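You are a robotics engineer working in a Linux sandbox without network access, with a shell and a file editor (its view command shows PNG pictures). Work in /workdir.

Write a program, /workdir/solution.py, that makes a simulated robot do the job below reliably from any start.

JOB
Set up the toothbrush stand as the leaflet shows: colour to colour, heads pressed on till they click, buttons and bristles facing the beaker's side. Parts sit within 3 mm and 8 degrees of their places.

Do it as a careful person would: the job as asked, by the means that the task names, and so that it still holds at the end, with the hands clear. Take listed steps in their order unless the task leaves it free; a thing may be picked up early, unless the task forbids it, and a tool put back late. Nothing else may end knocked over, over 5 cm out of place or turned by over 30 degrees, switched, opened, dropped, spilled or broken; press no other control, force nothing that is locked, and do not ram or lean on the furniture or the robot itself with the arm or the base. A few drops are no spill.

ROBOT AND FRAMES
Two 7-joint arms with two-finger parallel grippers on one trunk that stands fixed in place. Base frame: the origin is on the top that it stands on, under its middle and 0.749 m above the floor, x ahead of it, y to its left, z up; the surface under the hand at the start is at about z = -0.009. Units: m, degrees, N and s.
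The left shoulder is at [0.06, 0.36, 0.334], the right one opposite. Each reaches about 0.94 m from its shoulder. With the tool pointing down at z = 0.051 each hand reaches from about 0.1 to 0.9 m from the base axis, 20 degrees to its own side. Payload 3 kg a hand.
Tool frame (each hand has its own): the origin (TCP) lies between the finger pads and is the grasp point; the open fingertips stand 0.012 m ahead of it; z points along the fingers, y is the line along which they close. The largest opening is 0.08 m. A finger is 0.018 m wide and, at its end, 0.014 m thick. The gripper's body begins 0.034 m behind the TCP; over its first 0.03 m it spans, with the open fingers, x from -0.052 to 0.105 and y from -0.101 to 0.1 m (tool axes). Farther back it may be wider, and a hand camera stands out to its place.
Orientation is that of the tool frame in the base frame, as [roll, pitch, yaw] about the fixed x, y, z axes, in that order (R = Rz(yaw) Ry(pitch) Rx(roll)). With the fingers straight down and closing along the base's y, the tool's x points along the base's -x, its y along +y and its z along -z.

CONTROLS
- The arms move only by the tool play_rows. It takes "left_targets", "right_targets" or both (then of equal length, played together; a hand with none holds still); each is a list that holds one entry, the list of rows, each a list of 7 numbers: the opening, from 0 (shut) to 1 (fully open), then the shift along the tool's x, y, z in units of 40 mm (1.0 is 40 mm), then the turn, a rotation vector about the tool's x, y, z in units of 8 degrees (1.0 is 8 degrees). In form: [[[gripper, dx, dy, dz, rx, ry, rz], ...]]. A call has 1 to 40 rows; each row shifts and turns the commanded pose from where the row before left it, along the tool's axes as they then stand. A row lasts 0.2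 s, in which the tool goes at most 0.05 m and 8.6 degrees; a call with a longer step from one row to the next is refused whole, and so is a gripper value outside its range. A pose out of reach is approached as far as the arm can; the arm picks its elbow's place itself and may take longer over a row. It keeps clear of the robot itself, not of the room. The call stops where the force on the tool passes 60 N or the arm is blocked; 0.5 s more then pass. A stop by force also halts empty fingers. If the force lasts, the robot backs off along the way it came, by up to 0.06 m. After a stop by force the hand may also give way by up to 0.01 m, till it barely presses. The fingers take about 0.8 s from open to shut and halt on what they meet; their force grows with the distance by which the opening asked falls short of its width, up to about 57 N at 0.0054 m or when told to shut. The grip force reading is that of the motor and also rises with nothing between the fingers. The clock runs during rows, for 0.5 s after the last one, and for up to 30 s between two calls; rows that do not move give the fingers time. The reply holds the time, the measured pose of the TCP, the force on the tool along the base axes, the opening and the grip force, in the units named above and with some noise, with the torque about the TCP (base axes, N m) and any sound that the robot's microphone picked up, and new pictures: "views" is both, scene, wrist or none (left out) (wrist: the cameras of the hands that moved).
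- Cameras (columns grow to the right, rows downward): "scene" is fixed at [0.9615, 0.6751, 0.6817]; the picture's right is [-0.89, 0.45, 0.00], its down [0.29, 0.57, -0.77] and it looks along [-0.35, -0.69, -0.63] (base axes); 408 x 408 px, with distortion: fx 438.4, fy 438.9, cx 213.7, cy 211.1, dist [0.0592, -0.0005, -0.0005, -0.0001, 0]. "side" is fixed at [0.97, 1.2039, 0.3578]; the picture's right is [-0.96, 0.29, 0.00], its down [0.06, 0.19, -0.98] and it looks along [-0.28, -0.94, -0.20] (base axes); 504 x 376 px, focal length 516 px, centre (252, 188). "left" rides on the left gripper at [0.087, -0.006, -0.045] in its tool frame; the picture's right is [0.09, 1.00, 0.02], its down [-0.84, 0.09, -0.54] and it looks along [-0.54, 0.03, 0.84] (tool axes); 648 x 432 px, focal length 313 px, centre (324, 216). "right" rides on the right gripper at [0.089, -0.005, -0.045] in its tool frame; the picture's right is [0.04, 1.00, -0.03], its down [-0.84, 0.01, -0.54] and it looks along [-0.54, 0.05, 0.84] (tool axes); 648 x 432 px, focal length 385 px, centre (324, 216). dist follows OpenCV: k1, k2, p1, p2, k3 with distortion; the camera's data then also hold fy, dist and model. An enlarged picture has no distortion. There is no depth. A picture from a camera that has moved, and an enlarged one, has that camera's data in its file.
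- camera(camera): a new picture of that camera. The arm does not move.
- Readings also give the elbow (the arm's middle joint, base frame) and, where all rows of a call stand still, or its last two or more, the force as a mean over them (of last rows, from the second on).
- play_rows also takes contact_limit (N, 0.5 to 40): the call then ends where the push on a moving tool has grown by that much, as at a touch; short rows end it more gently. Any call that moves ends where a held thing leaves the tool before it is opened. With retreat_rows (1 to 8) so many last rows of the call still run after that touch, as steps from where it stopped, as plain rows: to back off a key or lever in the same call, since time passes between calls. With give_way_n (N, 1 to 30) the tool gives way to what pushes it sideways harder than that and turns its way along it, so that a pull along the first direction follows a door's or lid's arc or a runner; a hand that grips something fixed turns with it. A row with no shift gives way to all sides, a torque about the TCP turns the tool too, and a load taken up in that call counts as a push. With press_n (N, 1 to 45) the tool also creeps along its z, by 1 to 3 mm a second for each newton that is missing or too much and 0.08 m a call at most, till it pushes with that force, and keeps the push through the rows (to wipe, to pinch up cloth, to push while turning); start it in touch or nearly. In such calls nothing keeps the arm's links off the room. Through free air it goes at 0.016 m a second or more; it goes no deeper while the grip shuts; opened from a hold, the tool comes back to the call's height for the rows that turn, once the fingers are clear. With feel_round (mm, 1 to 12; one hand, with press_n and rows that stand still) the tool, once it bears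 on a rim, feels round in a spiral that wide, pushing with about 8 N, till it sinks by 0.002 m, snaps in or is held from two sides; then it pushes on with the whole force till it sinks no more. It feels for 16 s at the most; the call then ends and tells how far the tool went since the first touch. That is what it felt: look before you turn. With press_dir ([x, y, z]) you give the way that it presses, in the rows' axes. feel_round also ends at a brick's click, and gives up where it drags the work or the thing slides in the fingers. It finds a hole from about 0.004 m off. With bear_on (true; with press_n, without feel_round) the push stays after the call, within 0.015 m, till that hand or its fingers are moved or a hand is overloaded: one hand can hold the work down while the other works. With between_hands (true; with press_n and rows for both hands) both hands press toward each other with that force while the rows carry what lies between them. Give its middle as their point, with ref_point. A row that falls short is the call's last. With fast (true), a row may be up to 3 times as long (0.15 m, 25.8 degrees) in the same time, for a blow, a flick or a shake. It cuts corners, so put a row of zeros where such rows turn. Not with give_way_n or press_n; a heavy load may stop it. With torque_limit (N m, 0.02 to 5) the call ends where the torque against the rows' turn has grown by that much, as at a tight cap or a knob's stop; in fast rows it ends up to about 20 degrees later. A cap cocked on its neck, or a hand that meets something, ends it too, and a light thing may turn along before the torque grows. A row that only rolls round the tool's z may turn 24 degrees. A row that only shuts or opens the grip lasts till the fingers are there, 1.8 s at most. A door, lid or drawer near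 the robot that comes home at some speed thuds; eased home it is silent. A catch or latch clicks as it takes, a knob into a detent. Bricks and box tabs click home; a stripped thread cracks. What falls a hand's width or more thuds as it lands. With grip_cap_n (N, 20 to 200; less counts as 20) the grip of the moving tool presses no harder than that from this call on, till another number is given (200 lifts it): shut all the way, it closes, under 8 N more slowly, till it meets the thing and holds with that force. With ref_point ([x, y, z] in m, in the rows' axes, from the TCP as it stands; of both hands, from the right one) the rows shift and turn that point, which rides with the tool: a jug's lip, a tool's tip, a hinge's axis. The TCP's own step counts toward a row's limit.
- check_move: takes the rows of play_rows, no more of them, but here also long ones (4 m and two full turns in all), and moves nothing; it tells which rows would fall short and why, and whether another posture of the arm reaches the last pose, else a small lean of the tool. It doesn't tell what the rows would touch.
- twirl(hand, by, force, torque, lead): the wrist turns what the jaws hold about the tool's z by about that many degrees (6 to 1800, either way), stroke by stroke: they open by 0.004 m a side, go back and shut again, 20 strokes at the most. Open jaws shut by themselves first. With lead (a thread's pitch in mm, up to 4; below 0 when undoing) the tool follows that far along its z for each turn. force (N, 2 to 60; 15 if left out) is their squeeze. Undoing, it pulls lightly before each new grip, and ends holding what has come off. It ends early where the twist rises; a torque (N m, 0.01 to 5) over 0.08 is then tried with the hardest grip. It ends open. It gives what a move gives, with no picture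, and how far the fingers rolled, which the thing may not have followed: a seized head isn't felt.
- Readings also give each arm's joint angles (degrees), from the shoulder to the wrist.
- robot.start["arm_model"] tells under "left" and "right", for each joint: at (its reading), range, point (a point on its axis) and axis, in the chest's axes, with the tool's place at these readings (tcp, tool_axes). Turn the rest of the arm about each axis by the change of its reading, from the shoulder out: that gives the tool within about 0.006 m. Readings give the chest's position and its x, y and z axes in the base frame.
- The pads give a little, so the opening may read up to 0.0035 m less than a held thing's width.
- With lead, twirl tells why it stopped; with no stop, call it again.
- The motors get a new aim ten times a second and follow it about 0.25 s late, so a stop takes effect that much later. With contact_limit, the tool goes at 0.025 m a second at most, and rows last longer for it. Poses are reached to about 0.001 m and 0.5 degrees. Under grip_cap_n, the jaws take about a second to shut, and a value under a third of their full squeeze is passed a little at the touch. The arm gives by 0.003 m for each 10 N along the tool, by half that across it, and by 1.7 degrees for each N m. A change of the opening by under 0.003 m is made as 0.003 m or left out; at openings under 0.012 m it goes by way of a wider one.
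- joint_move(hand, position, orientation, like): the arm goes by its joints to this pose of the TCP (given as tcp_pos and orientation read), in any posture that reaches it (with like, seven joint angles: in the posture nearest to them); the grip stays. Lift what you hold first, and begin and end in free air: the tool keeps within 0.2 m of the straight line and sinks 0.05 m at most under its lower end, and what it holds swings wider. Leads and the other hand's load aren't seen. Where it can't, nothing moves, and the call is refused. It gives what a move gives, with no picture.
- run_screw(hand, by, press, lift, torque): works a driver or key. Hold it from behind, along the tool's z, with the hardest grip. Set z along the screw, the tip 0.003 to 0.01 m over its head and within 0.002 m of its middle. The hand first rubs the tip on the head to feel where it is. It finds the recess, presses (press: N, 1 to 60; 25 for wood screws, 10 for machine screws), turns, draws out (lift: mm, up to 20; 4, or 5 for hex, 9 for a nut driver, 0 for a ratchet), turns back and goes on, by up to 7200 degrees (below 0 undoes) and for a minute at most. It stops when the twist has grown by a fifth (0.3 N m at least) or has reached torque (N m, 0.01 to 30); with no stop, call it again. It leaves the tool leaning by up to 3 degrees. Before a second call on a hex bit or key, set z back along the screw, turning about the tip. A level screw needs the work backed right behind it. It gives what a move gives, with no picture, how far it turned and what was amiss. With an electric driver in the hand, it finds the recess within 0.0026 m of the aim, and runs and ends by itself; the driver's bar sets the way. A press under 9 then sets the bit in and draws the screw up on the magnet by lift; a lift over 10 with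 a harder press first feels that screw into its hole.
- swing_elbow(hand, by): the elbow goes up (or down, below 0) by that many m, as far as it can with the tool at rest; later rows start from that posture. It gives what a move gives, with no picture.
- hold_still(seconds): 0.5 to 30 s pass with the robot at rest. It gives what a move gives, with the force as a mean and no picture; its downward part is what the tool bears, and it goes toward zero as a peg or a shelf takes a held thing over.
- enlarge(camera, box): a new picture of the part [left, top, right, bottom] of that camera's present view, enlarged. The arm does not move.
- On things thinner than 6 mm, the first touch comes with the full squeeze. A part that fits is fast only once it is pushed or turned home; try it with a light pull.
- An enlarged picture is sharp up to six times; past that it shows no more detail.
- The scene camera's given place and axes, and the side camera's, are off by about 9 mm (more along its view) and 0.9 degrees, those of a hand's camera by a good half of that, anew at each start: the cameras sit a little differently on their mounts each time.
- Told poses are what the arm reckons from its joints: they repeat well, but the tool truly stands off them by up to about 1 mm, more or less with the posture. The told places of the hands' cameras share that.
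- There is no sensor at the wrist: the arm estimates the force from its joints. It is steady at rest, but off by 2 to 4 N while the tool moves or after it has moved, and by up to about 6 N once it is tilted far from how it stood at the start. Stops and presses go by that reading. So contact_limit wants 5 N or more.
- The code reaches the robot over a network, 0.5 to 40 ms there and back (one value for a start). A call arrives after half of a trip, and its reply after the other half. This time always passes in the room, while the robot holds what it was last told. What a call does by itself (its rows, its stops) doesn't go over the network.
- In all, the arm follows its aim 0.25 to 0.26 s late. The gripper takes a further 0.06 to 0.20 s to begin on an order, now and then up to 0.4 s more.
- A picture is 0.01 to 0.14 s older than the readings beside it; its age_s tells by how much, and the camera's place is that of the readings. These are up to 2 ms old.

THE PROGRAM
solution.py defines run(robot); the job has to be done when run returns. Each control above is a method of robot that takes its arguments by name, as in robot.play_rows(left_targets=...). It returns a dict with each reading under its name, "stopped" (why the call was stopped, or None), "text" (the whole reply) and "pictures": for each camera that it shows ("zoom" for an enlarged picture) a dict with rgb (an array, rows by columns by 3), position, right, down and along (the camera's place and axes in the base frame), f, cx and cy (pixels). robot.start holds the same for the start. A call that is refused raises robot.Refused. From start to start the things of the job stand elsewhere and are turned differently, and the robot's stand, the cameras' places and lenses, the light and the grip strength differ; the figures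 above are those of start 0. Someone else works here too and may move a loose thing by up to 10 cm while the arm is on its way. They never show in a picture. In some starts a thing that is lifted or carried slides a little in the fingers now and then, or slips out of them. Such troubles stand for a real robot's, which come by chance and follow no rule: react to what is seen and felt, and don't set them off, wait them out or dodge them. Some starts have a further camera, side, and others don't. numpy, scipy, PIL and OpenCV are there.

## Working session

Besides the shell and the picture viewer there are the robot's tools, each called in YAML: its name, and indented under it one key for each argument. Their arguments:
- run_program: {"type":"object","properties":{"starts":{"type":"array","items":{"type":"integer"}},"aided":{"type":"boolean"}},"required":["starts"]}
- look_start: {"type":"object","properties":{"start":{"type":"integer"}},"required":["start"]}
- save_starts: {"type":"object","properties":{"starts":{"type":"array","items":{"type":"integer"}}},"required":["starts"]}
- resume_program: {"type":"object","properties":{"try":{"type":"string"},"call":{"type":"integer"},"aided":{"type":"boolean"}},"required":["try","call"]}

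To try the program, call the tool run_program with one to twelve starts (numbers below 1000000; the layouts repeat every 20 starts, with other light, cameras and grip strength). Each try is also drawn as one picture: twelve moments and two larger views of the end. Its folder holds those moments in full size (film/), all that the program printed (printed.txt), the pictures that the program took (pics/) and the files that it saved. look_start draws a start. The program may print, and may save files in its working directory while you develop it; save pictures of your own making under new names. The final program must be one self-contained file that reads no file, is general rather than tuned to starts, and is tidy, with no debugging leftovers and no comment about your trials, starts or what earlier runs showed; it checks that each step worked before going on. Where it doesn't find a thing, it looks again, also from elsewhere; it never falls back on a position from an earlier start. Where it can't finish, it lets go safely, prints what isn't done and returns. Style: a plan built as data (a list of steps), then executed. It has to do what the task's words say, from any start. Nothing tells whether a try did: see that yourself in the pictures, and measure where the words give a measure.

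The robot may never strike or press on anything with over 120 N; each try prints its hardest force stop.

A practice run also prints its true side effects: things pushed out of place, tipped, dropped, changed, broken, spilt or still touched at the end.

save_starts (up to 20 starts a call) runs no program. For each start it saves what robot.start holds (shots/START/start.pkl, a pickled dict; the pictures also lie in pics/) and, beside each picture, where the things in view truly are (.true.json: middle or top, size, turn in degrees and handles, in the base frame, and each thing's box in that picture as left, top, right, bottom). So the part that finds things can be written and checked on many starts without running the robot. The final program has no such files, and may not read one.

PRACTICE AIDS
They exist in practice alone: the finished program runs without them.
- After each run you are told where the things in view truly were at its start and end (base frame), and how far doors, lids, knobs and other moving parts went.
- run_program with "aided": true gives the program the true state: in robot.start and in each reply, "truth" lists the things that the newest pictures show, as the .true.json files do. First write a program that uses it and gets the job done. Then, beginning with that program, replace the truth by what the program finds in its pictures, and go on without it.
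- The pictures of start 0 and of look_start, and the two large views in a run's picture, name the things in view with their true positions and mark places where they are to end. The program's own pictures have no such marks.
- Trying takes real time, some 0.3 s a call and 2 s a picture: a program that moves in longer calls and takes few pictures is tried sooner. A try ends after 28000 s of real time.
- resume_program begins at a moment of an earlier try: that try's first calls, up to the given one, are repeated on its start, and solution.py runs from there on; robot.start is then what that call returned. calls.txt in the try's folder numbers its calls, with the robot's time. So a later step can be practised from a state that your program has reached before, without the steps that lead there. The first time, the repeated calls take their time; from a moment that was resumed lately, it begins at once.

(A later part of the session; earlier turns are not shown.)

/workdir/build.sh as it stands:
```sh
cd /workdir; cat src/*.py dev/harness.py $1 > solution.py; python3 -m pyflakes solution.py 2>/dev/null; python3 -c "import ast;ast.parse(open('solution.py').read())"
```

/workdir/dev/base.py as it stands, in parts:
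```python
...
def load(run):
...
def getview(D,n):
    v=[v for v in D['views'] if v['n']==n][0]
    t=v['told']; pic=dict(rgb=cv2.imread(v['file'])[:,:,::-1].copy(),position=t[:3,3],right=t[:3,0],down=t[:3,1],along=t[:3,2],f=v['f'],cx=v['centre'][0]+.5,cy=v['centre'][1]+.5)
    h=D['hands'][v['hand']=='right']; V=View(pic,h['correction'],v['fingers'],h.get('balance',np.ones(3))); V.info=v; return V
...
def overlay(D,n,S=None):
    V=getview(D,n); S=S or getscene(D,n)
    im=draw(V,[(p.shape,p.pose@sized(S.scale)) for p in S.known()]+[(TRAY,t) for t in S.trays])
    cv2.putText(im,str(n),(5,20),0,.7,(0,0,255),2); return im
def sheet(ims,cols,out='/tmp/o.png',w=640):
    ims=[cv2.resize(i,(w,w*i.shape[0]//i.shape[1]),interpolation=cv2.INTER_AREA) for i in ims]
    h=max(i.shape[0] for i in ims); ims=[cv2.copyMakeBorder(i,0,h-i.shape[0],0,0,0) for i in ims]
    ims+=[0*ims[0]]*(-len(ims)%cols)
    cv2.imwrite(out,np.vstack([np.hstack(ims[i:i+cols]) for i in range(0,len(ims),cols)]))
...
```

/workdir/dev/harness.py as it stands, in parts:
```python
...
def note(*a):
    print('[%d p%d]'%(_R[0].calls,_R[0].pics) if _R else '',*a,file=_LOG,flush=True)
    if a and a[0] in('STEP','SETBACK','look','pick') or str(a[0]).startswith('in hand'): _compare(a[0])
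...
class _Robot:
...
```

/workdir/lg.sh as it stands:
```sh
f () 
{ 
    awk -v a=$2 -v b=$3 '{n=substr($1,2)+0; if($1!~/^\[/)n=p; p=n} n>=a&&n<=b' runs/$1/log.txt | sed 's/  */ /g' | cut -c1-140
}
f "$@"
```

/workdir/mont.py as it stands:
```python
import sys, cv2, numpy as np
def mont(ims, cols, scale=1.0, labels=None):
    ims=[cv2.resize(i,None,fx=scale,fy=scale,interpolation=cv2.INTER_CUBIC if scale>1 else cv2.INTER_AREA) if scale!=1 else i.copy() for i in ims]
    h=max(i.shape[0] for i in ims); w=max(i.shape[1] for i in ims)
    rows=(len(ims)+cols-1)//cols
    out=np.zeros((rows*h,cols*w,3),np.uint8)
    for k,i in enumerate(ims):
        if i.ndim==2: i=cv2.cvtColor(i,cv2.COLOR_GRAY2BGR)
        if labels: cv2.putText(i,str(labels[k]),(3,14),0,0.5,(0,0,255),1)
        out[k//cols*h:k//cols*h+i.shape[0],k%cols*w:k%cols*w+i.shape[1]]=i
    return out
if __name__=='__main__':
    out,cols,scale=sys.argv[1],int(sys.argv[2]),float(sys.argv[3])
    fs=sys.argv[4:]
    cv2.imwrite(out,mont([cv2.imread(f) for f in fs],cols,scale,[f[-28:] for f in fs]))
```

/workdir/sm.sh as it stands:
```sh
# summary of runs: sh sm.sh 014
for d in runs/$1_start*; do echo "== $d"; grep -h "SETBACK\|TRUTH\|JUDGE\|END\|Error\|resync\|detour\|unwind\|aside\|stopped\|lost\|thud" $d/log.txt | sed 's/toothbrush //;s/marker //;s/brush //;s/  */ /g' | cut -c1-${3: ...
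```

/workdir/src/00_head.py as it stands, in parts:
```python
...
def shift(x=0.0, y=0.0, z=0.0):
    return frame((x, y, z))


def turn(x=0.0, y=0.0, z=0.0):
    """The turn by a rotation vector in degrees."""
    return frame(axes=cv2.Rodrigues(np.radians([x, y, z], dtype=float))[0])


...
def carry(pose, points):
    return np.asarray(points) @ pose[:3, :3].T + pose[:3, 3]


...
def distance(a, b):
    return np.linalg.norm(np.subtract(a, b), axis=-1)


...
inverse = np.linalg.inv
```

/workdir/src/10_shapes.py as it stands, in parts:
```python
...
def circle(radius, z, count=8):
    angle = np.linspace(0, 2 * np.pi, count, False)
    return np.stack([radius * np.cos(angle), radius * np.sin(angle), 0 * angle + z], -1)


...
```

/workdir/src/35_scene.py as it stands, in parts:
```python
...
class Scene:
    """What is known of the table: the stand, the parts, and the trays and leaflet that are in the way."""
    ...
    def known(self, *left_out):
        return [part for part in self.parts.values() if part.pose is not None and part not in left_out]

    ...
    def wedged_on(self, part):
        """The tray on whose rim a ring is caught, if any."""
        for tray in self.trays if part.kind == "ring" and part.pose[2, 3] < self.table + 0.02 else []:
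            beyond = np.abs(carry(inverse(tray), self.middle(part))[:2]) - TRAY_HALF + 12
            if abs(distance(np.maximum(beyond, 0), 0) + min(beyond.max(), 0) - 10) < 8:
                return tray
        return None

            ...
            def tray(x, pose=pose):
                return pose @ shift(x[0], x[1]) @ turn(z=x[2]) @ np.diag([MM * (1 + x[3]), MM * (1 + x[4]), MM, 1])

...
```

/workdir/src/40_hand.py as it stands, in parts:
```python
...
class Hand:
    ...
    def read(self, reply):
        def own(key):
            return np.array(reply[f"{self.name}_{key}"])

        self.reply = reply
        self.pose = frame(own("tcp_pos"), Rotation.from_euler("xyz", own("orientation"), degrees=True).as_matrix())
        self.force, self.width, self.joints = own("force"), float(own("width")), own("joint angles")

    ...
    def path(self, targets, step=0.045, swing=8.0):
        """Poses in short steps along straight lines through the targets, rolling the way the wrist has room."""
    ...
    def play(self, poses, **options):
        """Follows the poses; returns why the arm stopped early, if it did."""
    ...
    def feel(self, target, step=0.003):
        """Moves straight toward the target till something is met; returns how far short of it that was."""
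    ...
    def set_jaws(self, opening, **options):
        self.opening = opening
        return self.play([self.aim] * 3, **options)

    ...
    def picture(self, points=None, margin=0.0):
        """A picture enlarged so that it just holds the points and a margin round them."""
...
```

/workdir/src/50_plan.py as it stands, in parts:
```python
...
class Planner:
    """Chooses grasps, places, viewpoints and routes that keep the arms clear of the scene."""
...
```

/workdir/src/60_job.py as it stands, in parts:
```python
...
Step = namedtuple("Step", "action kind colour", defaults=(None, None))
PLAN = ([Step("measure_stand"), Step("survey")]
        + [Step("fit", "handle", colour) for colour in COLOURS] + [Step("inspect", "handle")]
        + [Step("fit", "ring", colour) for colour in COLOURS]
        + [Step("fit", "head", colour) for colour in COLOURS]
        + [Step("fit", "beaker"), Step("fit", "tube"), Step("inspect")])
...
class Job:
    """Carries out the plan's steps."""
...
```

run_program:
  starts: [131,132,133,135,136,139]
  aided: true

```text
start 131: the program ran to its end; ended at 569 s after 392 calls; force stops 0; side effects: none; picture: runs/016_start131/film.png
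truly, at the start (base frame, m): toothbrush stand middle [0.458, -0.059, 0.007], turned 136.0 degrees; toothbrush handle middle [0.623, -0.245, 0.074], turned -85.0 degrees; marker ring middle [0.322, 0.348, -0.003], turned -78.0 degrees; toothbrush handle middle [0.563, -0.28, 0.074], turned -81.0 degrees; marker ring middle [0.345, 0.185, 0.001], turned -175.0 degrees; toothbrush handle middle [0.63, -0.364, 0.074], turned 75.0 degrees; marker ring middle [0.248, 0.304, -0.003], turned -74.0 degrees; toothbrush handle middle [0.67, -0.293, 0.074], turned 21.0 degrees; marker ring middle [0.308, 0.243, 0.001], turned 127.0 degrees; rinsing beaker middle [0.772, -0.282, 0.036], turned -45.0 degrees; travel toothpaste middle [0.2, 0.156, 0.062], turned 147.0 degrees; brush head middle [0.342, 0.087, 0.033], turned 141.0 degrees; brush head middle [0.338, 0.148, 0.033], turned 173.0 degrees; brush head middle [0.276, 0.208, 0.033], turned 110.0 degrees; brush head middle [0.242, 0.232, 0.033], turned 101.0 degrees; handle tray middle [0.664, -0.27, -0.002], turned 118.0 degrees
truly, at the end (base frame, m): toothbrush stand middle [0.458, -0.059, 0.007], turned 136.0 degrees; toothbrush handle middle [0.494, -0.154, 0.078], turned 136.0 degrees; marker ring middle [0.494, -0.154, 0.13], turned -32.0 degrees; toothbrush handle middle [0.451, -0.111, 0.078], turned 136.0 degrees; marker ring middle [0.451, -0.11, 0.13], turned 133.0 degrees; toothbrush handle middle [0.407, -0.067, 0.078], turned 137.0 degrees; marker ring middle [0.407, -0.067, 0.13], turned -111.0 degrees; toothbrush handle middle [0.364, -0.025, 0.078], turned 135.0 degrees; marker ring middle [0.364, -0.026, 0.13], turned 126.0 degrees; rinsing beaker middle [0.523, -0.08, 0.049], turned 55.0 degrees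; travel toothpaste middle [0.437, 0.005, 0.07], turned 135.0 degrees; brush head middle [0.495, -0.153, 0.171], turned 135.0 degrees; brush head middle [0.452, -0.11, 0.171], turned 136.0 degrees; brush head middle [0.408, -0.066, 0.171], turned 134.0 degrees; brush head middle [0.365, -0.024, 0.171], turned 134.0 degrees; leaflet middle [0.315, -0.288, 0.125], turned 132.0 degrees
The toothbrush stand is set up.

start 132: the program ran to its end; ended at 592 s after 403 calls; force stops 0; side effects: none; picture: runs/016_start132/film.png
truly, at the start (base frame, m): toothbrush stand middle [0.476, 0.005, 0.013], turned 97.0 degrees; toothbrush handle middle [0.48, -0.333, 0.076], turned 151.0 degrees; marker ring middle [0.447, 0.225, 0.007], turned 85.0 degrees; toothbrush handle middle [0.441, -0.234, 0.076], turned -123.0 degrees; marker ring middle [0.4, 0.394, 0.003], turned 143.0 degrees; toothbrush handle middle [0.518, -0.35, 0.076], turned 86.0 degrees; marker ring middle [0.517, 0.321, 0.007], turned 116.0 degrees; toothbrush handle middle [0.526, -0.259, 0.076], turned -54.0 degrees; marker ring middle [0.483, 0.378, 0.007], turned 74.0 degrees; rinsing beaker middle [0.624, -0.321, 0.04], turned 100.0 degrees; travel toothpaste middle [0.53, 0.395, 0.065], turned -174.0 degrees; brush head middle [0.506, 0.219, 0.038], turned 104.0 degrees; brush head middle [0.501, 0.259, 0.038], turned 144.0 degrees; brush head middle [0.467, 0.309, 0.038], turned 94.0 degrees; brush head middle [0.438, 0.339, 0.038], turned 110.0 degrees; handle tray middle [0.548, -0.29, 0.005], turned 98.0 degrees
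truly, at the end (base frame, m): toothbrush stand middle [0.477, 0.006, 0.013], turned 97.0 degrees; toothbrush handle middle [0.449, -0.087, 0.08], turned 96.0 degrees; marker ring middle [0.449, -0.086, 0.129], turned 51.0 degrees; toothbrush handle middle [0.441, -0.029, 0.08], turned 97.0 degrees; marker ring middle [0.441, -0.029, 0.129], turned 4.0 degrees; toothbrush handle middle [0.433, 0.029, 0.08], turned 96.0 degrees; marker ring middle [0.433, 0.029, 0.129], turned 82.0 degrees; toothbrush handle middle [0.427, 0.087, 0.08], turned 97.0 degrees; marker ring middle [0.427, 0.087, 0.129], turned 6.0 degrees; rinsing beaker middle [0.514, -0.048, 0.052], turned 136.0 degrees; travel toothpaste middle [0.5, 0.067, 0.073], turned 97.0 degrees; brush head middle [0.451, -0.086, 0.169], turned 98.0 degrees; brush head middle [0.443, -0.029, 0.169], turned 98.0 degrees; brush head middle [0.435, 0.029, 0.169], turned 98.0 degrees; brush head middle [0.428, 0.087, 0.169], turned 98.0 degrees; hand towel middle [0.359, -0.896, 0.407], its own corners [[0.343, -0.73, 0.265], [0.361, -1.055, 0.265], [0.379, -1.063, 0.267], [0.354, -0.742, 0.266]], 9% lying open
The toothbrush stand is set up.

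start 133: the program ran to its end; ended at 894 s after 602 calls; force stops 0; side effects: brush tray b on the floor; brush head2 on the floor; brush head3 on the floor; brush tray b was pushed out of place; picture: runs/016_start133/film.png
truly, at the start (base frame, m): toothbrush stand middle [0.471, 0.031, 0.01], turned 103.0 degrees; toothbrush handle middle [0.532, -0.158, 0.075], turned 60.0 degrees; marker ring middle [0.507, 0.299, 0.004], turned -46.0 degrees; toothbrush handle middle [0.429, -0.278, 0.075], turned -93.0 degrees; marker ring middle [0.566, 0.418, 0.005], turned 10.0 degrees; toothbrush handle middle [0.465, -0.173, 0.075], turned -155.0 degrees; marker ring middle [0.542, 0.376, 0.004], turned 70.0 degrees; toothbrush handle middle [0.542, -0.263, 0.075], turned -129.0 degrees; marker ring middle [0.405, 0.445, 0.0], turned -38.0 degrees; rinsing beaker middle [0.612, -0.282, 0.038], turned 113.0 degrees; travel toothpaste middle [0.465, 0.451, 0.059], turned 7.0 degrees; brush head middle [0.463, 0.24, 0.035], turned 87.0 degrees; brush head middle [0.445, 0.275, 0.035], turned 141.0 degrees; brush head middle [0.477, 0.312, 0.035], turned 73.0 degrees; brush head middle [0.446, 0.353, 0.035], turned 157.0 degrees; brush head tray middle [0.458, 0.298, 0.003], turned 100.0 degrees
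truly, at the end (base frame, m): toothbrush stand middle [0.471, 0.031, 0.01], turned 103.0 degrees; toothbrush handle middle [0.45, -0.065, 0.079], turned 103.0 degrees; marker ring middle [0.45, -0.065, 0.129], turned -128.0 degrees; toothbrush handle middle [0.436, -0.007, 0.079], turned 103.0 degrees; marker ring middle [1.299, -0.594, -0.734], turned -87.0 degrees; toothbrush handle middle [0.424, 0.052, 0.079], turned 105.0 degrees; marker ring middle [0.424, 0.051, 0.129], turned 40.0 degrees; toothbrush handle middle [0.411, 0.109, 0.079], turned 101.0 degrees; marker ring middle [0.411, 0.109, 0.129], turned -174.0 degrees; rinsing beaker middle [0.625, -0.291, 0.038], turned 94.0 degrees; travel toothpaste middle [0.465, 0.451, 0.059], turned 7.0 degrees; brush head middle [0.376, 0.08, 0.003], turned -159.0 degrees; brush head middle [0.346, 0.103, 0.004], turned -23.0 degrees; brush head middle [1.008, 0.111, -0.737], turned -170.0 degrees; brush head middle [0.87, 0.378, -0.737], turned 127.0 degrees; leaflet middle [0.169, -0.036, 0.128], turned 96.0 degrees
Setback: the left arm stopped in row 9 (left hand): the held thing left the tool; the commanded pose is now the measured one.
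Setback: the ring (orange) is not seen in the fingers.
Setback: there is no way to take the ring (orange).
Setback: there is no way to take the ring (orange).
Setback: the ring (orange) is not found.
Setback: the ring (orange) is not found.
Setback: there is no way to take the head (teal).
Setback: there is no way to take the head (teal).
Setback: there is no way to take the head (teal).

start 135: the program ran to its end; ended at 1389 s after 952 calls; force stops 0; side effects: brush paste is still touched; brush tray b was pushed out of place; picture: runs/016_start135/film.png
truly, at the start (base frame, m): toothbrush stand middle [0.444, -0.058, 0.014], turned 92.0 degrees; toothbrush handle middle [0.381, -0.295, 0.08], turned -41.0 degrees; marker ring middle [0.544, 0.357, 0.004], turned 45.0 degrees; toothbrush handle middle [0.458, -0.283, 0.08], turned 33.0 degrees; marker ring middle [0.536, 0.143, 0.008], turned -143.0 degrees; toothbrush handle middle [0.419, -0.407, 0.08], turned 118.0 degrees; marker ring middle [0.669, 0.218, 0.009], turned 113.0 degrees; toothbrush handle middle [0.472, -0.407, 0.08], turned 165.0 degrees; marker ring middle [0.632, 0.23, 0.008], turned -48.0 degrees; rinsing beaker middle [0.552, -0.363, 0.043], turned 154.0 degrees; travel toothpaste middle [0.441, 0.287, 0.068], turned 93.0 degrees; brush head middle [0.478, 0.173, 0.04], turned 40.0 degrees; brush head middle [0.503, 0.199, 0.04], turned 89.0 degrees; brush head middle [0.551, 0.231, 0.04], turned 12.0 degrees; brush head middle [0.54, 0.268, 0.04], turned 43.0 degrees; handle tray middle [0.486, -0.332, 0.005], turned 97.0 degrees
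truly, at the end (base frame, m): toothbrush stand middle [0.401, -0.095, 0.014], turned 120.0 degrees; toothbrush handle middle [0.41, -0.195, 0.085], turned 119.0 degrees; marker ring middle [0.41, -0.195, 0.136], turned 22.0 degrees; toothbrush handle middle [0.38, -0.142, 0.085], turned 120.0 degrees; marker ring middle [0.38, -0.142, 0.136], turned -128.0 degrees; toothbrush handle middle [0.349, -0.09, 0.085], turned 120.0 degrees; marker ring middle [0.604, -0.024, 0.017], turned 76.0 degrees; toothbrush handle middle [0.32, -0.036, 0.085], turned 120.0 degrees; marker ring middle [0.32, -0.036, 0.136], turned -50.0 degrees; rinsing beaker middle [0.46, -0.132, 0.056], turned -117.0 degrees; travel toothpaste middle [0.366, -0.146, 0.335], turned 135.0 degrees; brush head middle [0.415, 0.189, 0.007], turned 15.0 degrees; brush head middle [0.502, 0.183, 0.016], turned -148.0 degrees; brush head middle [0.527, 0.163, 0.014], turned -145.0 degrees; brush head middle [0.527, 0.19, 0.013], turned 38.0 degrees; leaflet middle [0.179, 0.002, 0.132], turned 100.0 degrees
Setback: the right arm stopped in row 8 (right hand): the arm was blocked (hand on something outside); the commanded pose is now the measured one.
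Setback: the ring (purple) is not seen in the fingers.
Setback: a hand is not free.
Setback: a hand is not free.
Setback: a hand is not free.
Setback: a hand is not free.
Setback: a hand is not free.
Setback: a hand is not free.
Setback: the tray cannot be held down.
Setback: the tray cannot be held down.
Setback: the tray cannot be held down.
Setback: the tray cannot be held down.
Setback: the head (teal) is not where it was.
Setback: the head (purple) is not where it was.
Setback: the head (teal) is not where it was.
Setback: the head (teal) is not found.
Setback: the head (teal) is not found.
Setback: there is no way to take the head (orange).
Setback: there is no way to take the head (orange).
Setback: there is no way to take the head (orange).
Setback: there is no way to take the head (orange).
Setback: something is in the way of the head (yellow).
Setback: the head (yellow) is not found.
Setback: the right arm fell short.
Setback: the beaker does not go into its place.

start 136: the program ran to its end; ended at 611 s after 406 calls; force stops 0; side effects: none; picture: runs/016_start136/film.png
truly, at the start (base frame, m): toothbrush stand middle [0.455, -0.001, 0.008], turned 88.0 degrees; toothbrush handle middle [0.518, -0.234, 0.074], turned 64.0 degrees; marker ring middle [0.627, 0.23, 0.002], turned 76.0 degrees; toothbrush handle middle [0.529, -0.363, 0.074], turned 67.0 degrees; marker ring middle [0.68, 0.244, 0.002], turned 67.0 degrees; toothbrush handle middle [0.489, -0.355, 0.074], turned -154.0 degrees; marker ring middle [0.594, 0.261, 0.002], turned 107.0 degrees; toothbrush handle middle [0.447, -0.244, 0.074], turned -81.0 degrees; marker ring middle [0.653, 0.352, 0.002], turned 141.0 degrees; rinsing beaker middle [0.572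, -0.237, 0.037], turned -20.0 degrees; travel toothpaste middle [0.517, 0.387, 0.062], turned -153.0 degrees; brush head middle [0.567, 0.221, 0.034], turned 109.0 degrees; brush head middle [0.552, 0.262, 0.034], turned 113.0 degrees; brush head middle [0.588, 0.316, 0.034], turned 39.0 degrees; brush head middle [0.587, 0.37, 0.034], turned 96.0 degrees; brush head tray middle [0.574, 0.299, 0.001], turned 84.0 degrees
truly, at the end (base frame, m): toothbrush stand middle [0.456, -0.001, 0.008], turned 88.0 degrees; toothbrush handle middle [0.411, -0.091, 0.079], turned 89.0 degrees; marker ring middle [0.411, -0.091, 0.13], turned 46.0 degrees; toothbrush handle middle [0.413, -0.03, 0.079], turned 89.0 degrees; marker ring middle [0.413, -0.03, 0.13], turned 44.0 degrees; toothbrush handle middle [0.414, 0.031, 0.079], turned 89.0 degrees; marker ring middle [0.414, 0.031, 0.13], turned 106.0 degrees; toothbrush handle middle [0.416, 0.092, 0.079], turned 88.0 degrees; marker ring middle [0.416, 0.092, 0.13], turned 105.0 degrees; rinsing beaker middle [0.486, -0.063, 0.049], turned 7.0 degrees; travel toothpaste middle [0.488, 0.059, 0.071], turned 89.0 degrees; brush head middle [0.413, -0.091, 0.172], turned 89.0 degrees; brush head middle [0.415, -0.03, 0.172], turned 89.0 degrees; brush head middle [0.416, 0.03, 0.172], turned 89.0 degrees; brush head middle [0.417, 0.092, 0.172], turned 88.0 degrees; hand towel middle [0.267, -0.873, 0.402], its own corners [[0.272, -0.705, 0.259], [0.249, -1.031, 0.259], [0.266, -1.041, 0.261], [0.282, -0.719, 0.261]], 9% lying open
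The toothbrush stand is set up.

start 139: the program ran to its end; ended at 564 s after 379 calls; force stops 1, the hardest at 60 N; side effects: none; picture: runs/016_start139/film.png
truly, at the start (base frame, m): toothbrush stand middle [0.432, -0.03, 0.006], turned 93.0 degrees; toothbrush handle middle [0.4, -0.313, 0.07], turned -83.0 degrees; marker ring middle [0.545, 0.26, 0.0], turned -95.0 degrees; toothbrush handle middle [0.481, -0.292, 0.07], turned -166.0 degrees; marker ring middle [0.548, 0.198, 0.0], turned -47.0 degrees; toothbrush handle middle [0.41, -0.393, 0.07], turned -156.0 degrees; marker ring middle [0.424, 0.253, 0.0], turned -43.0 degrees; toothbrush handle middle [0.499, -0.43, 0.07], turned -93.0 degrees; marker ring middle [0.561, 0.344, -0.004], turned 77.0 degrees; rinsing beaker middle [0.599, -0.314, 0.034], turned -77.0 degrees; travel toothpaste middle [0.654, 0.361, 0.055], turned -124.0 degrees; brush head middle [0.498, 0.137, 0.031], turned 77.0 degrees; brush head middle [0.502, 0.208, 0.031], turned 145.0 degrees; brush head middle [0.524, 0.233, 0.031], turned 70.0 degrees; brush head middle [0.497, 0.284, 0.031], turned 104.0 degrees; handle tray middle [0.503, -0.366, -0.003], turned 85.0 degrees
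truly, at the end (base frame, m): toothbrush stand middle [0.432, -0.03, 0.006], turned 93.0 degrees; toothbrush handle middle [0.395, -0.12, 0.075], turned 95.0 degrees; marker ring middle [0.395, -0.119, 0.125], turned -151.0 degrees; toothbrush handle middle [0.392, -0.061, 0.075], turned 93.0 degrees; marker ring middle [0.392, -0.061, 0.125], turned -74.0 degrees; toothbrush handle middle [0.389, -0.002, 0.075], turned 95.0 degrees; marker ring middle [0.389, -0.002, 0.125], turned -69.0 degrees; toothbrush handle middle [0.386, 0.056, 0.075], turned 92.0 degrees; marker ring middle [0.386, 0.056, 0.125], turned 34.0 degrees; rinsing beaker middle [0.465, -0.087, 0.046], turned -44.0 degrees; travel toothpaste middle [0.459, 0.031, 0.067], turned 94.0 degrees; brush head middle [0.396, -0.12, 0.165], turned 92.0 degrees; brush head middle [0.394, -0.061, 0.165], turned 93.0 degrees; brush head middle [0.39, -0.002, 0.165], turned 93.0 degrees; brush head middle [0.388, 0.056, 0.165], turned 92.0 degrees
The toothbrush stand is set up.
```

```bash
cd /workdir && tail -12 /tmp/mem.txt; head -1 runs/016_start131/log.txt; sh sm.sh 016 12 160; grep -n "prop\|pulled" runs/016_start13[35]/log.txt | head -40
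```

```text
20:40:49
Mem:            3984         300        3770          13          74        3684
USER       PID %CPU %MEM    VSZ   RSS TTY      STAT START   TIME COMMAND
root         1  0.4  0.3  65680 13632 ?        S<Ll 15:29   1:25 /process_api --firecracker-init --addr 0.0.0.0:2024 --max-ws-buffer-size 32768 --bloc
agent    32229  0.0  0.1   7112  4224 ?        R    20:40   0:00 ps aux --sort=-rss
20:41:49
Mem:            3984         300        3770          13          75        3683
USER       PID %CPU %MEM    VSZ   RSS TTY      STAT START   TIME COMMAND
root         1  0.4  0.3  65680 13632 ?        S<Ll 15:29   1:25 /process_api --firecracker-init --addr 0.0.0.0:2024 --max-ws-buffer-size 32768 --bloc
agent    32237  0.0  0.1   7112  4192 ?        R    20:41   0:00 ps aux --sort=-rss
[0 p0] ['MemTotal:', '4080364', 'kB', 'MemFree:', '3362004', 'kB', 'MemAvailable:', '3584268', 'kB']
== runs/016_start131
[25 p7] stopped stopped in row 7 (left hand): the force on the tool changed by as much as was asked; the commanded pose now lies on the row's line, as far along
[168 p44] unwind [-136.1 43.6 135.1 130.5 -29.3 84.3 11. ]
[300 p60] unwind [ 91.4 53.5 -129.2 128.7 38.5 91.8 -51.7]
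[389 p72] JUDGE [1.7 2. ] []
[389 p72] END cpu 28 rss 378 []
== runs/016_start132
[25 p7] stopped stopped in row 8 (left hand): the force on the tool changed by as much as was asked; the commanded pose now lies on the row's line, as far along
[125 p36] detour [-67.5 -17.5 109.5 135.1 24.2 41.1 18.1]
[162 p42] unwind [-135.4 43.9 134.8 130.4 -29.8 84.7 11.5]
[228 p53] setting aside tube False
[245 p56] detour [ 102.2 -12.9 -119. 139.3 -19.4 35.7 -59.7]
[247 p56] unwind [ 106. 42.5 -136. 130.6 28.4 83.8 -42. ]
[373 p70] TRUTH moved ring [0.447, -0.088, 0.129] 51.0 -> [0.449, -0.086, 0.129] 51.0 0
 TRUTH off by 4: head [0.451, -0.086, 0.169] 98.0 0
[400 p75] JUDGE [2.3 1. ] []
[400 p75] END cpu 32 rss 377 []
== runs/016_start133
[25 p7] stopped stopped in row 8 (left hand): the force on the tool changed by as much as was asked; the commanded pose now lies on the row's line, as far along
[138 p38] TRUTH in hand [-0.1 -0.6 0.9] yaw 5 tilt 0
[247 p54] stopped stopped in row 9 (left hand): the held thing left the tool; the commanded pose is now the measured one
[247 p54] heard thud
[247 p54] SETBACK the left arm stopped in row 9 (left hand): the held thing left the tool; the commanded pose is now the measured one
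[252 p55] TRUTH moved ring [0.566, 0.418, 0.005] 10.0 -> [0.506, 0.399, 0.006] 16.0 4
[252 p55] TRUTH moved head [0.463, 0.24, 0.035] 87.0 -> [0.376, 0.08, 0.003] -159.0 90
[252 p55] TRUTH moved head [0.445, 0.275, 0.035] 141.0 -> [0.349, 0.102, 0.004] -23.0 85
[252 p55] TRUTH moved head [0.477, 0.312, 0.035] 73.0 -> [0.37, 0.176, 0.007] 97.0 90
[252 p55] TRUTH moved head [0.446, 0.353, 0.035] 157.0 -> [0.33, 0.183, 0.007] 166.0 93
[255 p56] TRUTH moved head tray [0.458, 0.298, 0.003] 100.0 -> [0.41, 0.269, 0.003] 106.0 0
[261 p58] lost head (teal)
[600 p221] ABORT END
[600 p221] JUDGE [1352.8 98. ] ['ring (orange) [ 861. -587.1 -862.5] y0 t10', 'head (teal) [ -76.7 144.1 -166. ] y98 t90', 'head (orange) [ -63.5 86.6 -166. ] y
[600 p221] END cpu 124 rss 380 ['ring (orange)', 'head (teal)', 'head (orange)', 'head (purple)', 'head (yellow)', 'beaker', 'tube']
== runs/016_start135
[25 p7] stopped stopped in row 7 (left hand): the force on the tool changed by as much as was asked; the commanded pose now lies on the row's line, as far along
[164 p44] unwind [-138.3 42.2 136.2 130.7 -27.7 83.3 9.9]
[249 p54] resync [-17.7 -3.2 -3. ] [ 0.6 -2.5 -0.1] [ 39.6 43.7 13.2 110.5 -53.6 7. 41.6]
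[250 p54] stopped stopped in row 8 (right hand): the arm was blocked (hand on something outside); the commanded pose is now the measured one
[250 p54] SETBACK the right arm stopped in row 8 (right hand): the arm was blocked (hand on something outside); the commanded pose is now the measured one
[255 p55] TRUTH in hand [ 1. -0.4 -0.4] yaw 0 tilt 5
[255 p55] TRUTH moved head tray [0.525, 0.219, 0.007] 69.0 -> [0.508, 0.348, 0.022] 79.0 7
[255 p55] TRUTH moved travel toothpaste [0.441, 0.287, 0.068] 93.0 -> [0.33, 0.285, 0.019] 124.0 106
[255 p55] TRUTH moved handle [0.399, 0.031, 0.085] 91.0 -> [0.401, 0.035, 0.086] 91.0 3
[255 p55] TRUTH moved head [0.478, 0.173, 0.04] 40.0 -> [0.416, 0.189, 0.007] 34.0 90
[255 p55] TRUTH moved head [0.54, 0.268, 0.04] 43.0 -> [0.42, 0.292, 0.016] 96.0 95
[255 p55] TRUTH moved head [0.551, 0.231, 0.04] 12.0 -> [0.468, 0.325, 0.022] 109.0 97
[950 p221] ABORT END
[950 p221] JUDGE [409.5 105. ] ['ring (purple) [ 254.4 65.6 -119.5] y0 t6', 'head (teal) [ 115.4 357. -164.2] y95 t90', 'head (orange) [ 33.7 330.4 -171.2] y105
[950 p221] END cpu 140 rss 379 ['ring (purple)', 'head (teal)', 'head (orange)', 'head (purple)', 'head (yellow)', 'tube']
== runs/016_start136
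[25 p7] stopped stopped in row 7 (left hand): the force on the tool changed by as much as was asked; the commanded pose now lies on the row's line, as far along
 TRUTH off by 4: head [0.567, 0.221, 0.034] 109.0 0
 TRUTH off by 4: head [0.552, 0.262, 0.034] 113.0 0
 TRUTH off by 4: head [0.587, 0.37, 0.034] 96.0 0
[117 p35] TRUTH in hand [ 0.8 -0.6 2.9] yaw -2 tilt 0
[181 p47] TRUTH in hand [ 2.3 0.5 -1.9] yaw 0 tilt 0
[186 p48] TRUTH in hand [ 3.1 0.6 -1.6] yaw 0 tilt 0
[191 p49] TRUTH in hand [ 2.4 1. -1.7] yaw 0 tilt 0
[218 p54] TRUTH in hand [ 2.2 -0.1 -1.6] yaw 0 tilt 0
[223 p55] TRUTH in hand [ 2.2 0.7 -1.1] yaw 0 tilt 0
[375 p73] unwind [-79.1 -46.2 46.8 130.2 31.8 86. -45.3]
[403 p78] JUDGE [2.2 1. ] []
[403 p78] END cpu 30 rss 380 []
== runs/016_start139
[25 p7] stopped stopped in row 7 (left hand): the force on the tool passed its limit at 60 N (the readings are from after the stop); the commanded pose is now t
 TRUTH off by 4: handle [0.4, -0.313, 0.07] -83.0 0
[348 p69] unwind [-85.2 -50.8 49.8 129.2 36. 89.4 -49.1]
[376 p74] JUDGE [2. 2.] []
[376 p74] END cpu 29 rss 379 []
runs/016_start133/log.txt:161:[230 p54] prop [384.8 284.5  17. ] 19.999999999999993
runs/016_start133/log.txt:162:[234 p54]   propped [384.  284.1  14.7] [-1.9 -2.3  8.6]
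runs/016_start133/log.txt:163:[235 p54]   pulled [-0.2  0.5  3.2] [ 1.5  1.9 -4.9] 0.0191 [-2.1, -2.7, 10.7] None
runs/016_start133/log.txt:164:[236 p54]   pulled [-0.1 -0.1  7.5] [ 2.3  2.8 -4.5] 0.0191 [-2.1, -2.9, 12.1] None
runs/016_start133/log.txt:165:[237 p54]   pulled [ 0.   0.1 10.6] [ 0.8  0.4 -6.4] 0.0191 [-2.0, -2.8, 12.7] None
runs/016_start133/log.txt:166:[238 p54]   pulled [-0.3  0.3 14.6] [-0.8  0.9 -6.8] 0.0191 [-1.9, -2.8, 13.9] None
runs/016_start133/log.txt:167:[239 p54]   pulled [-0.5 -0.1 18.5] [ 0.1  2.  -6.2] 0.0195 [-2.2, -3.0, 14.8] None
runs/016_start133/log.txt:168:[240 p54]   pulled [-0.7  0.2 22.2] [-1.2  1.4 -7.5] 0.0195 [-1.9, -2.9, 16.1] None
runs/016_start133/log.txt:169:[241 p54]   pulled [ 0.1 -0.1 26.2] [-0.4  0.9 -8.7] 0.0195 [-1.5, -2.4, 17.2] None
runs/016_start133/log.txt:211:[276 p65] prop [340.3 333.   17.9] 19.999999999999993
runs/016_start133/log.txt:212:[280 p65]   propped [341.3 333.4  15.2] [-1.3 -4.5  6.9]
runs/016_start133/log.txt:213:[281 p65]   pulled [-0.5  0.4  2.6] [ 2.3 -0.4 -4.2] 0.0203 [-1.5, -3.7, 7.9] None
runs/016_start133/log.txt:214:[282 p65]   pulled [-0.4  0.2  5.9] [ 1.2 -0.8 -4.2] 0.0203 [-1.5, -2.6, 8.4] None
runs/016_start133/log.txt:215:[283 p65]   pulled [-0.1  0.1 10.5] [ 1.7  1.9 -7.5] 0.0203 [-1.7, -2.2, 11.2] None
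runs/016_start133/log.txt:216:[284 p65]   pulled [-0.1  0.3 13.5] [ 0.  -0.5 -6. ] 0.0203 [-1.1, -2.2, 12.0] None
runs/016_start133/log.txt:217:[285 p65]   pulled [-0.3  0.1 17.5] [-1.7 -0.6 -6.7] 0.0203 [-0.6, -1.7, 15.5] None
runs/016_start133/log.txt:218:[286 p65]   pulled [-0.5  0.  21.7] [-1.5  1.2 -7.6] 0.0203 [-2.3, -1.6, 16.0] None
runs/016_start133/log.txt:219:[287 p65]   pulled [-0.  -0.3 25.1] [-0.9 -0.1 -8.6] 0.0203 [-1.3, -3.1, 18.5] None
runs/016_start135/log.txt:154:[237 p54] prop [400.2 185.   18.4] 19.999999999999993
runs/016_start135/log.txt:155:[241 p54]   propped [410.4 195.   37.2] [-0.7 -0.5  0.4]
runs/016_start135/log.txt:156:[242 p54]   pulled [ 0.3 -0.3  1.9] [-0.9 -0.9 -4.2] 0.0198 [-0.6, -0.4, 0.3] None
runs/016_start135/log.txt:157:[243 p54]   pulled [ 0.8 -0.5  5.6] [-2.5 -1.2 -5.1] 0.0198 [-0.9, -0.5, 0.4] None
runs/016_start135/log.txt:158:[244 p54]   pulled [ 0.2 -1.  10.1] [-1.3 -0.5 -6.2] 0.0198 [-0.9, -0.6, 0.5] None
runs/016_start135/log.txt:159:[245 p54]   pulled [ 0.6 -0.8 14.3] [-2.2 -0.3 -4.5] 0.0198 [-0.9, -0.4, 0.5] None
runs/016_start135/log.txt:160:[246 p54]   pulled [ 0.7 -0.6 18.8] [-3.5  0.3 -4.4] 0.0198 [-0.8, -0.4, 0.4] None
runs/016_start135/log.txt:161:[247 p54]   pulled [ 0.1 -0.1 22.9] [-2.9  0.7 -6.7] 0.0198 [-0.8, -0.5, 0.5] None
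runs/016_start135/log.txt:162:[248 p54]   pulled [ 0.6 -0.5 26.4] [-1.9 -1.  -5.4] 0.0198 [-0.8, -0.3, 0.4] None
runs/016_start135/log.txt:231:[293 p67] prop [472.2 301.1  20.8] 19.999999999999993
runs/016_start135/log.txt:232:[297 p67]   propped [471.9 301.9  20.7] [ 0.1 -1.6  8.6]
runs/016_start135/log.txt:233:[298 p67]   pulled [-0.2  0.9  2.6] [-0.7  2.6 -8.1] 0.0198 [-1.2, -3.0, 10.1] None
runs/016_start135/log.txt:234:[299 p67]   pulled [-0.2  0.3  6.5] [-0.6  2.4 -8.7] 0.0198 [-1.5, -2.5, 11.8] None
runs/016_start135/log.txt:235:[300 p67]   pulled [-0.2  0.4  9.7] [-0.7  1.4 -9.4] 0.0198 [-1.6, -3.0, 13.4] None
runs/016_start135/log.txt:236:[301 p67]   pulled [-0.2  0.5 13.5] [  0.2   2.6 -13.2] 0.0198 [-2.2, -4.1, 16.3] None
runs/016_start135/log.txt:237:[302 p67]   pulled [-0.1  0.7 17.3] [ -0.2   2.1 -12.5] 0.0198 [-2.3, -3.9, 18.0] None
runs/016_start135/log.txt:238:[303 p67]   pulled [-0.2  0.8 19.9] [  1.1   3.4 -13.8] 0.0198 [-2.8, -4.7, 19.3] None
runs/016_start135/log.txt:239:[304 p67]   pulled [-0.6  0.7 23.4] [  1.4   3.9 -13.9] 0.0198 [-3.2, -5.9, 21.4] None
runs/016_start135/log.txt:388:[410 p88] prop [495.4 149.   16. ] 0.0
runs/016_start135/log.txt:401:[427 p89] prop [495.4 149.   16. ] 0.0
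runs/016_start135/log.txt:408:[444 p90] prop [495.4 149.   16. ] 0.0
runs/016_start135/log.txt:415:[461 p91] prop [509.7 126.1  16. ] 0.0
```

```bash
cd /workdir; pkill -f mem.txt; bash lg.sh 016_start133 210 256; ls runs/016_start133 runs/016_start133/film; sed -n 225,250p runs/016_start133/calls.txt | cut -c1-200
```

```text
[212 p51] gripped 19.5 of 20.8 0.0 
[216 p52] in hand 0.98 [-0.9 -0.6 0. ] [-0.1 -0.2 0. ] w 19.5
[216 p52] handle 0.92 [-0.2 0.1 0.2]
[218 p52] lowered [-0.2 -0.3 -0.2] [ 2.4 -1.3 1.5]
[221 p53] look ring (yellow) 0.96 0.70 [0.3 0.9 0.7] [0. 0.1 0.1]
[221 p53] sits ring (yellow) [0.3 0.5 0.5] 0.0 0.1
[221 p53] STEP fit ring orange 0 340.2 243.3
[221 p53] sits ring (orange) [ 218.4 386.7 -125.3] 0.0 0.0
[225 p54] look ring (orange) 0.96 1.36 [-0.6 -0.7 1.2] [0.7 0.2 0. ]
[226 p54] pick ring (orange) left 2.1 [567.6 416.5 13.7] lean 0 turn 130 open 27.9
[229 p54] gripped 19.5 of 20.9 0.0 
[230 p54] prop [384.8 284.5 17. ] 19.999999999999993
[234 p54] propped [384. 284.1 14.7] [-1.9 -2.3 8.6]
[235 p54] pulled [-0.2 0.5 3.2] [ 1.5 1.9 -4.9] 0.0191 [-2.1, -2.7, 10.7] None
[236 p54] pulled [-0.1 -0.1 7.5] [ 2.3 2.8 -4.5] 0.0191 [-2.1, -2.9, 12.1] None
[237 p54] pulled [ 0. 0.1 10.6] [ 0.8 0.4 -6.4] 0.0191 [-2.0, -2.8, 12.7] None
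[238 p54] pulled [-0.3 0.3 14.6] [-0.8 0.9 -6.8] 0.0191 [-1.9, -2.8, 13.9] None
[239 p54] pulled [-0.5 -0.1 18.5] [ 0.1 2. -6.2] 0.0195 [-2.2, -3.0, 14.8] None
[240 p54] pulled [-0.7 0.2 22.2] [-1.2 1.4 -7.5] 0.0195 [-1.9, -2.9, 16.1] None
[241 p54] pulled [ 0.1 -0.1 26.2] [-0.4 0.9 -8.7] 0.0195 [-1.5, -2.4, 17.2] None
[247 p54] stopped stopped in row 9 (left hand): the held thing left the tool; the commanded pose is now the measured one
[247 p54] heard thud
[247 p54] SETBACK the left arm stopped in row 9 (left hand): the held thing left the tool; the commanded pose is now the measured one
[249 p54] STEP fit ring orange 1 390.1 384.9
[252 p55] TRUTH moved marker ring [0.566, 0.418, 0.005] 10.0 -> [0.506, 0.399, 0.006] 16.0 4
[252 p55] TRUTH moved brush head [0.463, 0.24, 0.035] 87.0 -> [0.376, 0.08, 0.003] -159.0 90
[252 p55] TRUTH moved brush head [0.445, 0.275, 0.035] 141.0 -> [0.349, 0.102, 0.004] -23.0 85
[252 p55] TRUTH moved brush head [0.477, 0.312, 0.035] 73.0 -> [0.37, 0.176, 0.007] 97.0 90
[252 p55] TRUTH moved brush head [0.446, 0.353, 0.035] 157.0 -> [0.33, 0.183, 0.007] 166.0 93
[255 p56] TRUTH moved brush head tray [0.458, 0.298, 0.003] 100.0 -> [0.41, 0.269, 0.003] 106.0 0
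runs/016_start133:
calls.txt
data.pkl
film
film.png
log.txt
pics
printed.txt
solution.py

runs/016_start133/film:
00_0s.png
01_40s.png
02_69s.png
03_120s.png
04_151s.png
05_230s.png
06_289s.png
07_406s.png
08_501s.png
09_698s.png
10_816s.png
11_894s.png
225 344.6 s enlarge
226 344.9 s check_move
227 346.4 s play_rows
228 348.9 s play_rows
229 350.2 s play_rows
230 350.7 s check_move
231 357.8 s play_rows
232 360.8 s play_rows
233 362.6 s play_rows
234 364.2 s play_rows
235 365.5 s play_rows
236 367.0 s play_rows
237 368.3 s play_rows
238 369.9 s play_rows
239 371.2 s play_rows
240 372.5 s play_rows
241 374.0 s play_rows
242 376.2 s play_rows
243 378.1 s play_rows
244 378.2 s check_move
245 384.9 s play_rows
246 385.1 s check_move
247 387.3 s play_rows
248 388.2 s play_rows
249 390.1 s play_rows
250 390.2 s check_move
```

```bash
cd /workdir && python3 - <<'E'
exec(open('dev/base.py').read())
ims=[]
for r in ('016_start133','016_start135'):
    D=load(r)
    ims.append(overlay(D,54)); ims.append(getview(D,54).rgb[:,:,::-1].copy())
sheet(ims,2,w=760)
E
```

```text
(no output)
```

View /tmp/o.png

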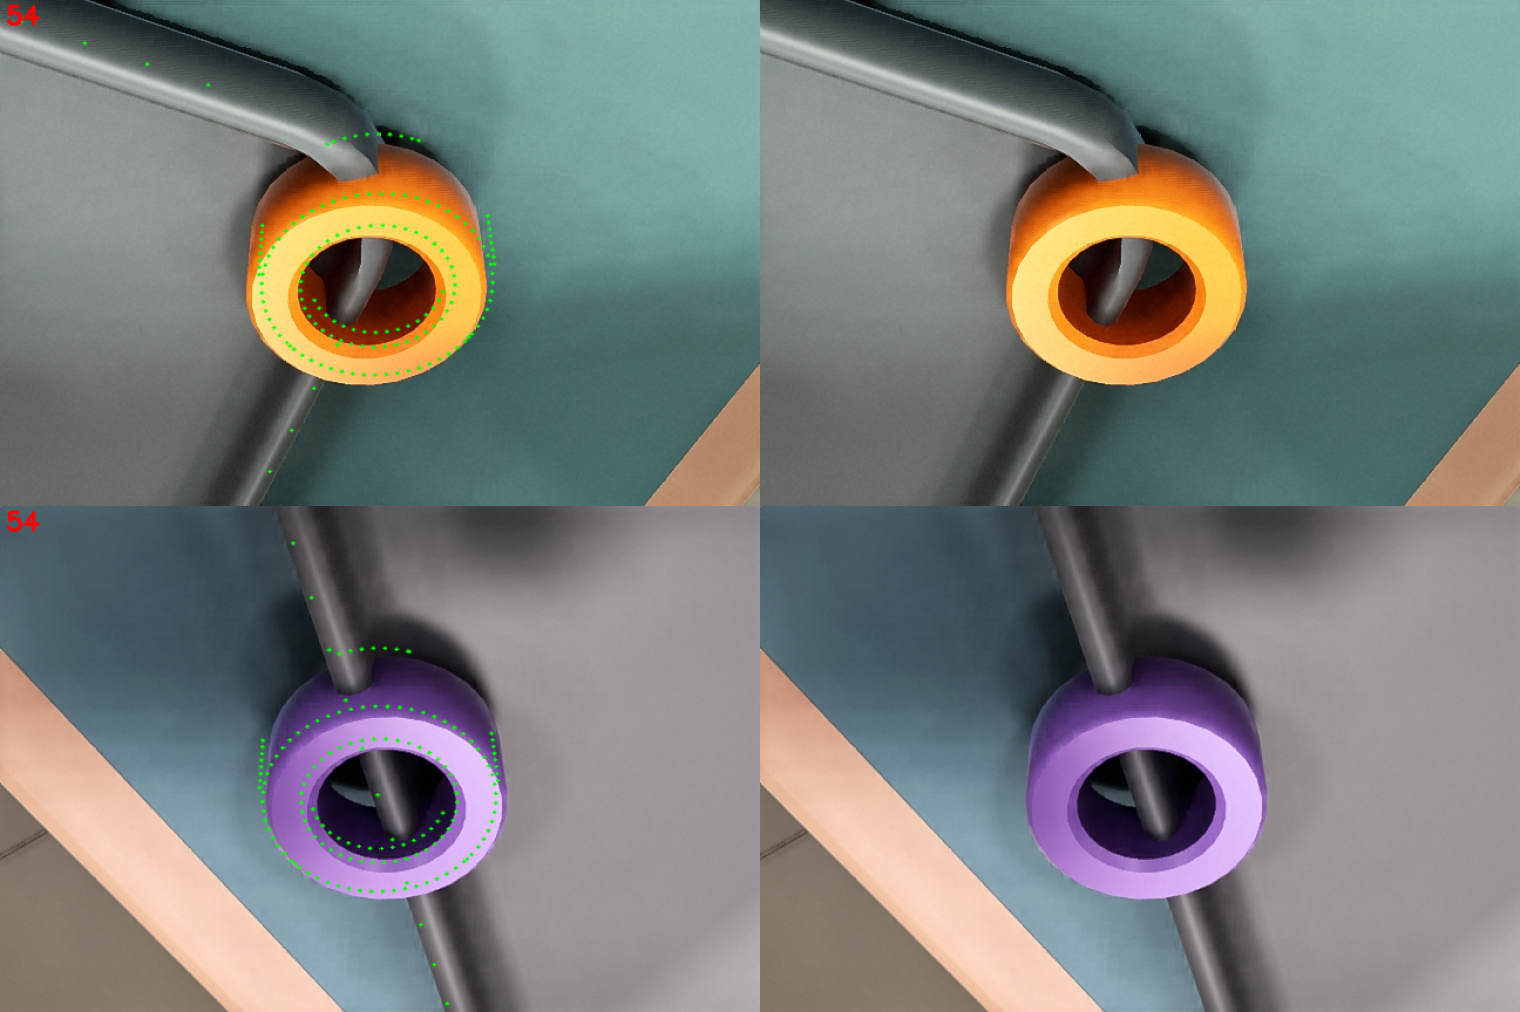

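```bash
cd /workdir && grep -c . /tmp/mem.txt; sed -n 60,72p /tmp/mem.txt | cut -c1-140; bash lg.sh 016_start135 225 238
cat > dev/resume.py <<'E'

def _resumed(robot,runname,n):
    import os
    r=_Robot(robot); _R.append(r)
    D=pickle.loads(__import__('base64').b64decode(_DATA))
    base=dict(D['base']); base.update({k:v for k,v in robot.start.items() if k!='pictures'}); base['pictures']={}
    r.start=base; j=Job(r); r.start.update({k:v for k,v in D['base'].items() if 'joint' in k})
    v=D['view']; S=Scene.__new__(Scene); vars(S).update(D['scene']); S.parts=j.parts
    for k,(p,s,h) in v['parts'].items(): S.parts[k].pose,S.parts[k].seated,S.parts[k].hue=p,s,h
    S.stand,S.trays=v['stand'],v['trays']; j.scene=S
    for h,d in zip(j.hands,D['hands']): h.mount,h.shoulder,h.correction,h.balance=d['mount'],d['shoulder'],d['correction'],d['balance']
    j.planner=Planner(S,j.hands,j.reaches); j.finished|=set(PLAN[:2])
    if all(p.seated for p in j.parts.values() if p.kind=='handle'): j.finished.add(Step('inspect','handle'))
    return r,j
E
cat > dev/mkres.py <<'E'
# python3 dev/mkres.py run n extra.py
import sys,pickle,base64,os
run,n,extra=sys.argv[1],int(sys.argv[2]),sys.argv[3]
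D=pickle.load(open(f'/workdir/runs/{run}/data.pkl','rb')); s=pickle.load(open('/workdir/shots/0/start.pkl','rb'))
d=dict(view=[v for v in D['views'] if v['n']==n][0],scene=D['scene'],hands=D['hands'],base={k:v for k,v in s.items() if k!='pictures'})
open('/tmp/extra.py','w').write('\n_DATA=%r\n'%base64.b64encode(pickle.dumps(d))+open('/workdir/dev/resume.py').read()+open(extra).read())
os.system('sh /workdir/build.sh /tmp/extra.py')
E
cat > dev/x_pry.py <<'E'

def run(robot):
    r,j=_resumed(robot,0,0); h=j.hands[0]; S=j.scene
    ring=min([p for p in S.known() if p.kind=='ring'],key=lambda p:distance(p.pose[:3,3],h.pose[:3,3])); tray=S.wedged_on(ring)
    def show(tag):
        v=h.picture(carry(h.pose,circle(.045,.01)),.0)
        T=[t for t in r.truth if 'tray' in t['name'] or t['name']=='marker ring' and distance(t['centre'],h.pose[:3,3])<.03]
        note(tag,h.pose[:3,3]*1e3,h.force,h.reply['left_wrist_torque'],'%.1f'%(h.width*1e3),[(t['name'][-4:],t['centre'],t['yaw'],t['tilt']) for t in T])
    note(h.feel(shift(z=-.008)@h.aim,.002),h.force)
    show('down')
    h.set_jaws(0,grip_cap_n=200); show('grip')
    side=np.sign(carry(inverse(h.pose),tray[:3,3])[1]); note('side',side,carry(inverse(h.pose),tray[:3,3])*1e3)
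    start=shift(z=-.003)@h.aim; piv=shift(0,side*(h.width/2+.013),.012)
    for a in (0,5,10,15,20):
        h.play(h.path([start@piv@turn(x=side*a)@inverse(piv)]*3,.003,1.5)); show('pry %d'%a)
    h.play(h.path([shift(z=.012)@h.aim]*3,.003)); show('up')
    h.play(h.path([shift(z=.022)@start]*3,.003,3)); show('level')
E
python3 dev/mkres.py 016_start133 54 dev/x_pry.py
```

```text
342
20:13:49
Mem:            3984        1539        2298          13         380        2444
USER       PID %CPU %MEM    VSZ   RSS TTY      STAT START   TIME COMMAND
20:14:49
Mem:            3984        1344        2494          13         379        2640
USER       PID %CPU %MEM    VSZ   RSS TTY      STAT START   TIME COMMAND
[225 p54] look ring (purple) 0.95 1.35 [-0.3 0.7 0.8] [-0.7 0.7 0. ]
[226 p54] pick ring (purple) left 0.8 [669.5 217.9 17.5] lean 0 turn -124 open 28.6
[229 p54] gripped 19.8 of 21.6 0.0 
[237 p54] prop [400.2 185. 18.4] 19.999999999999993
```

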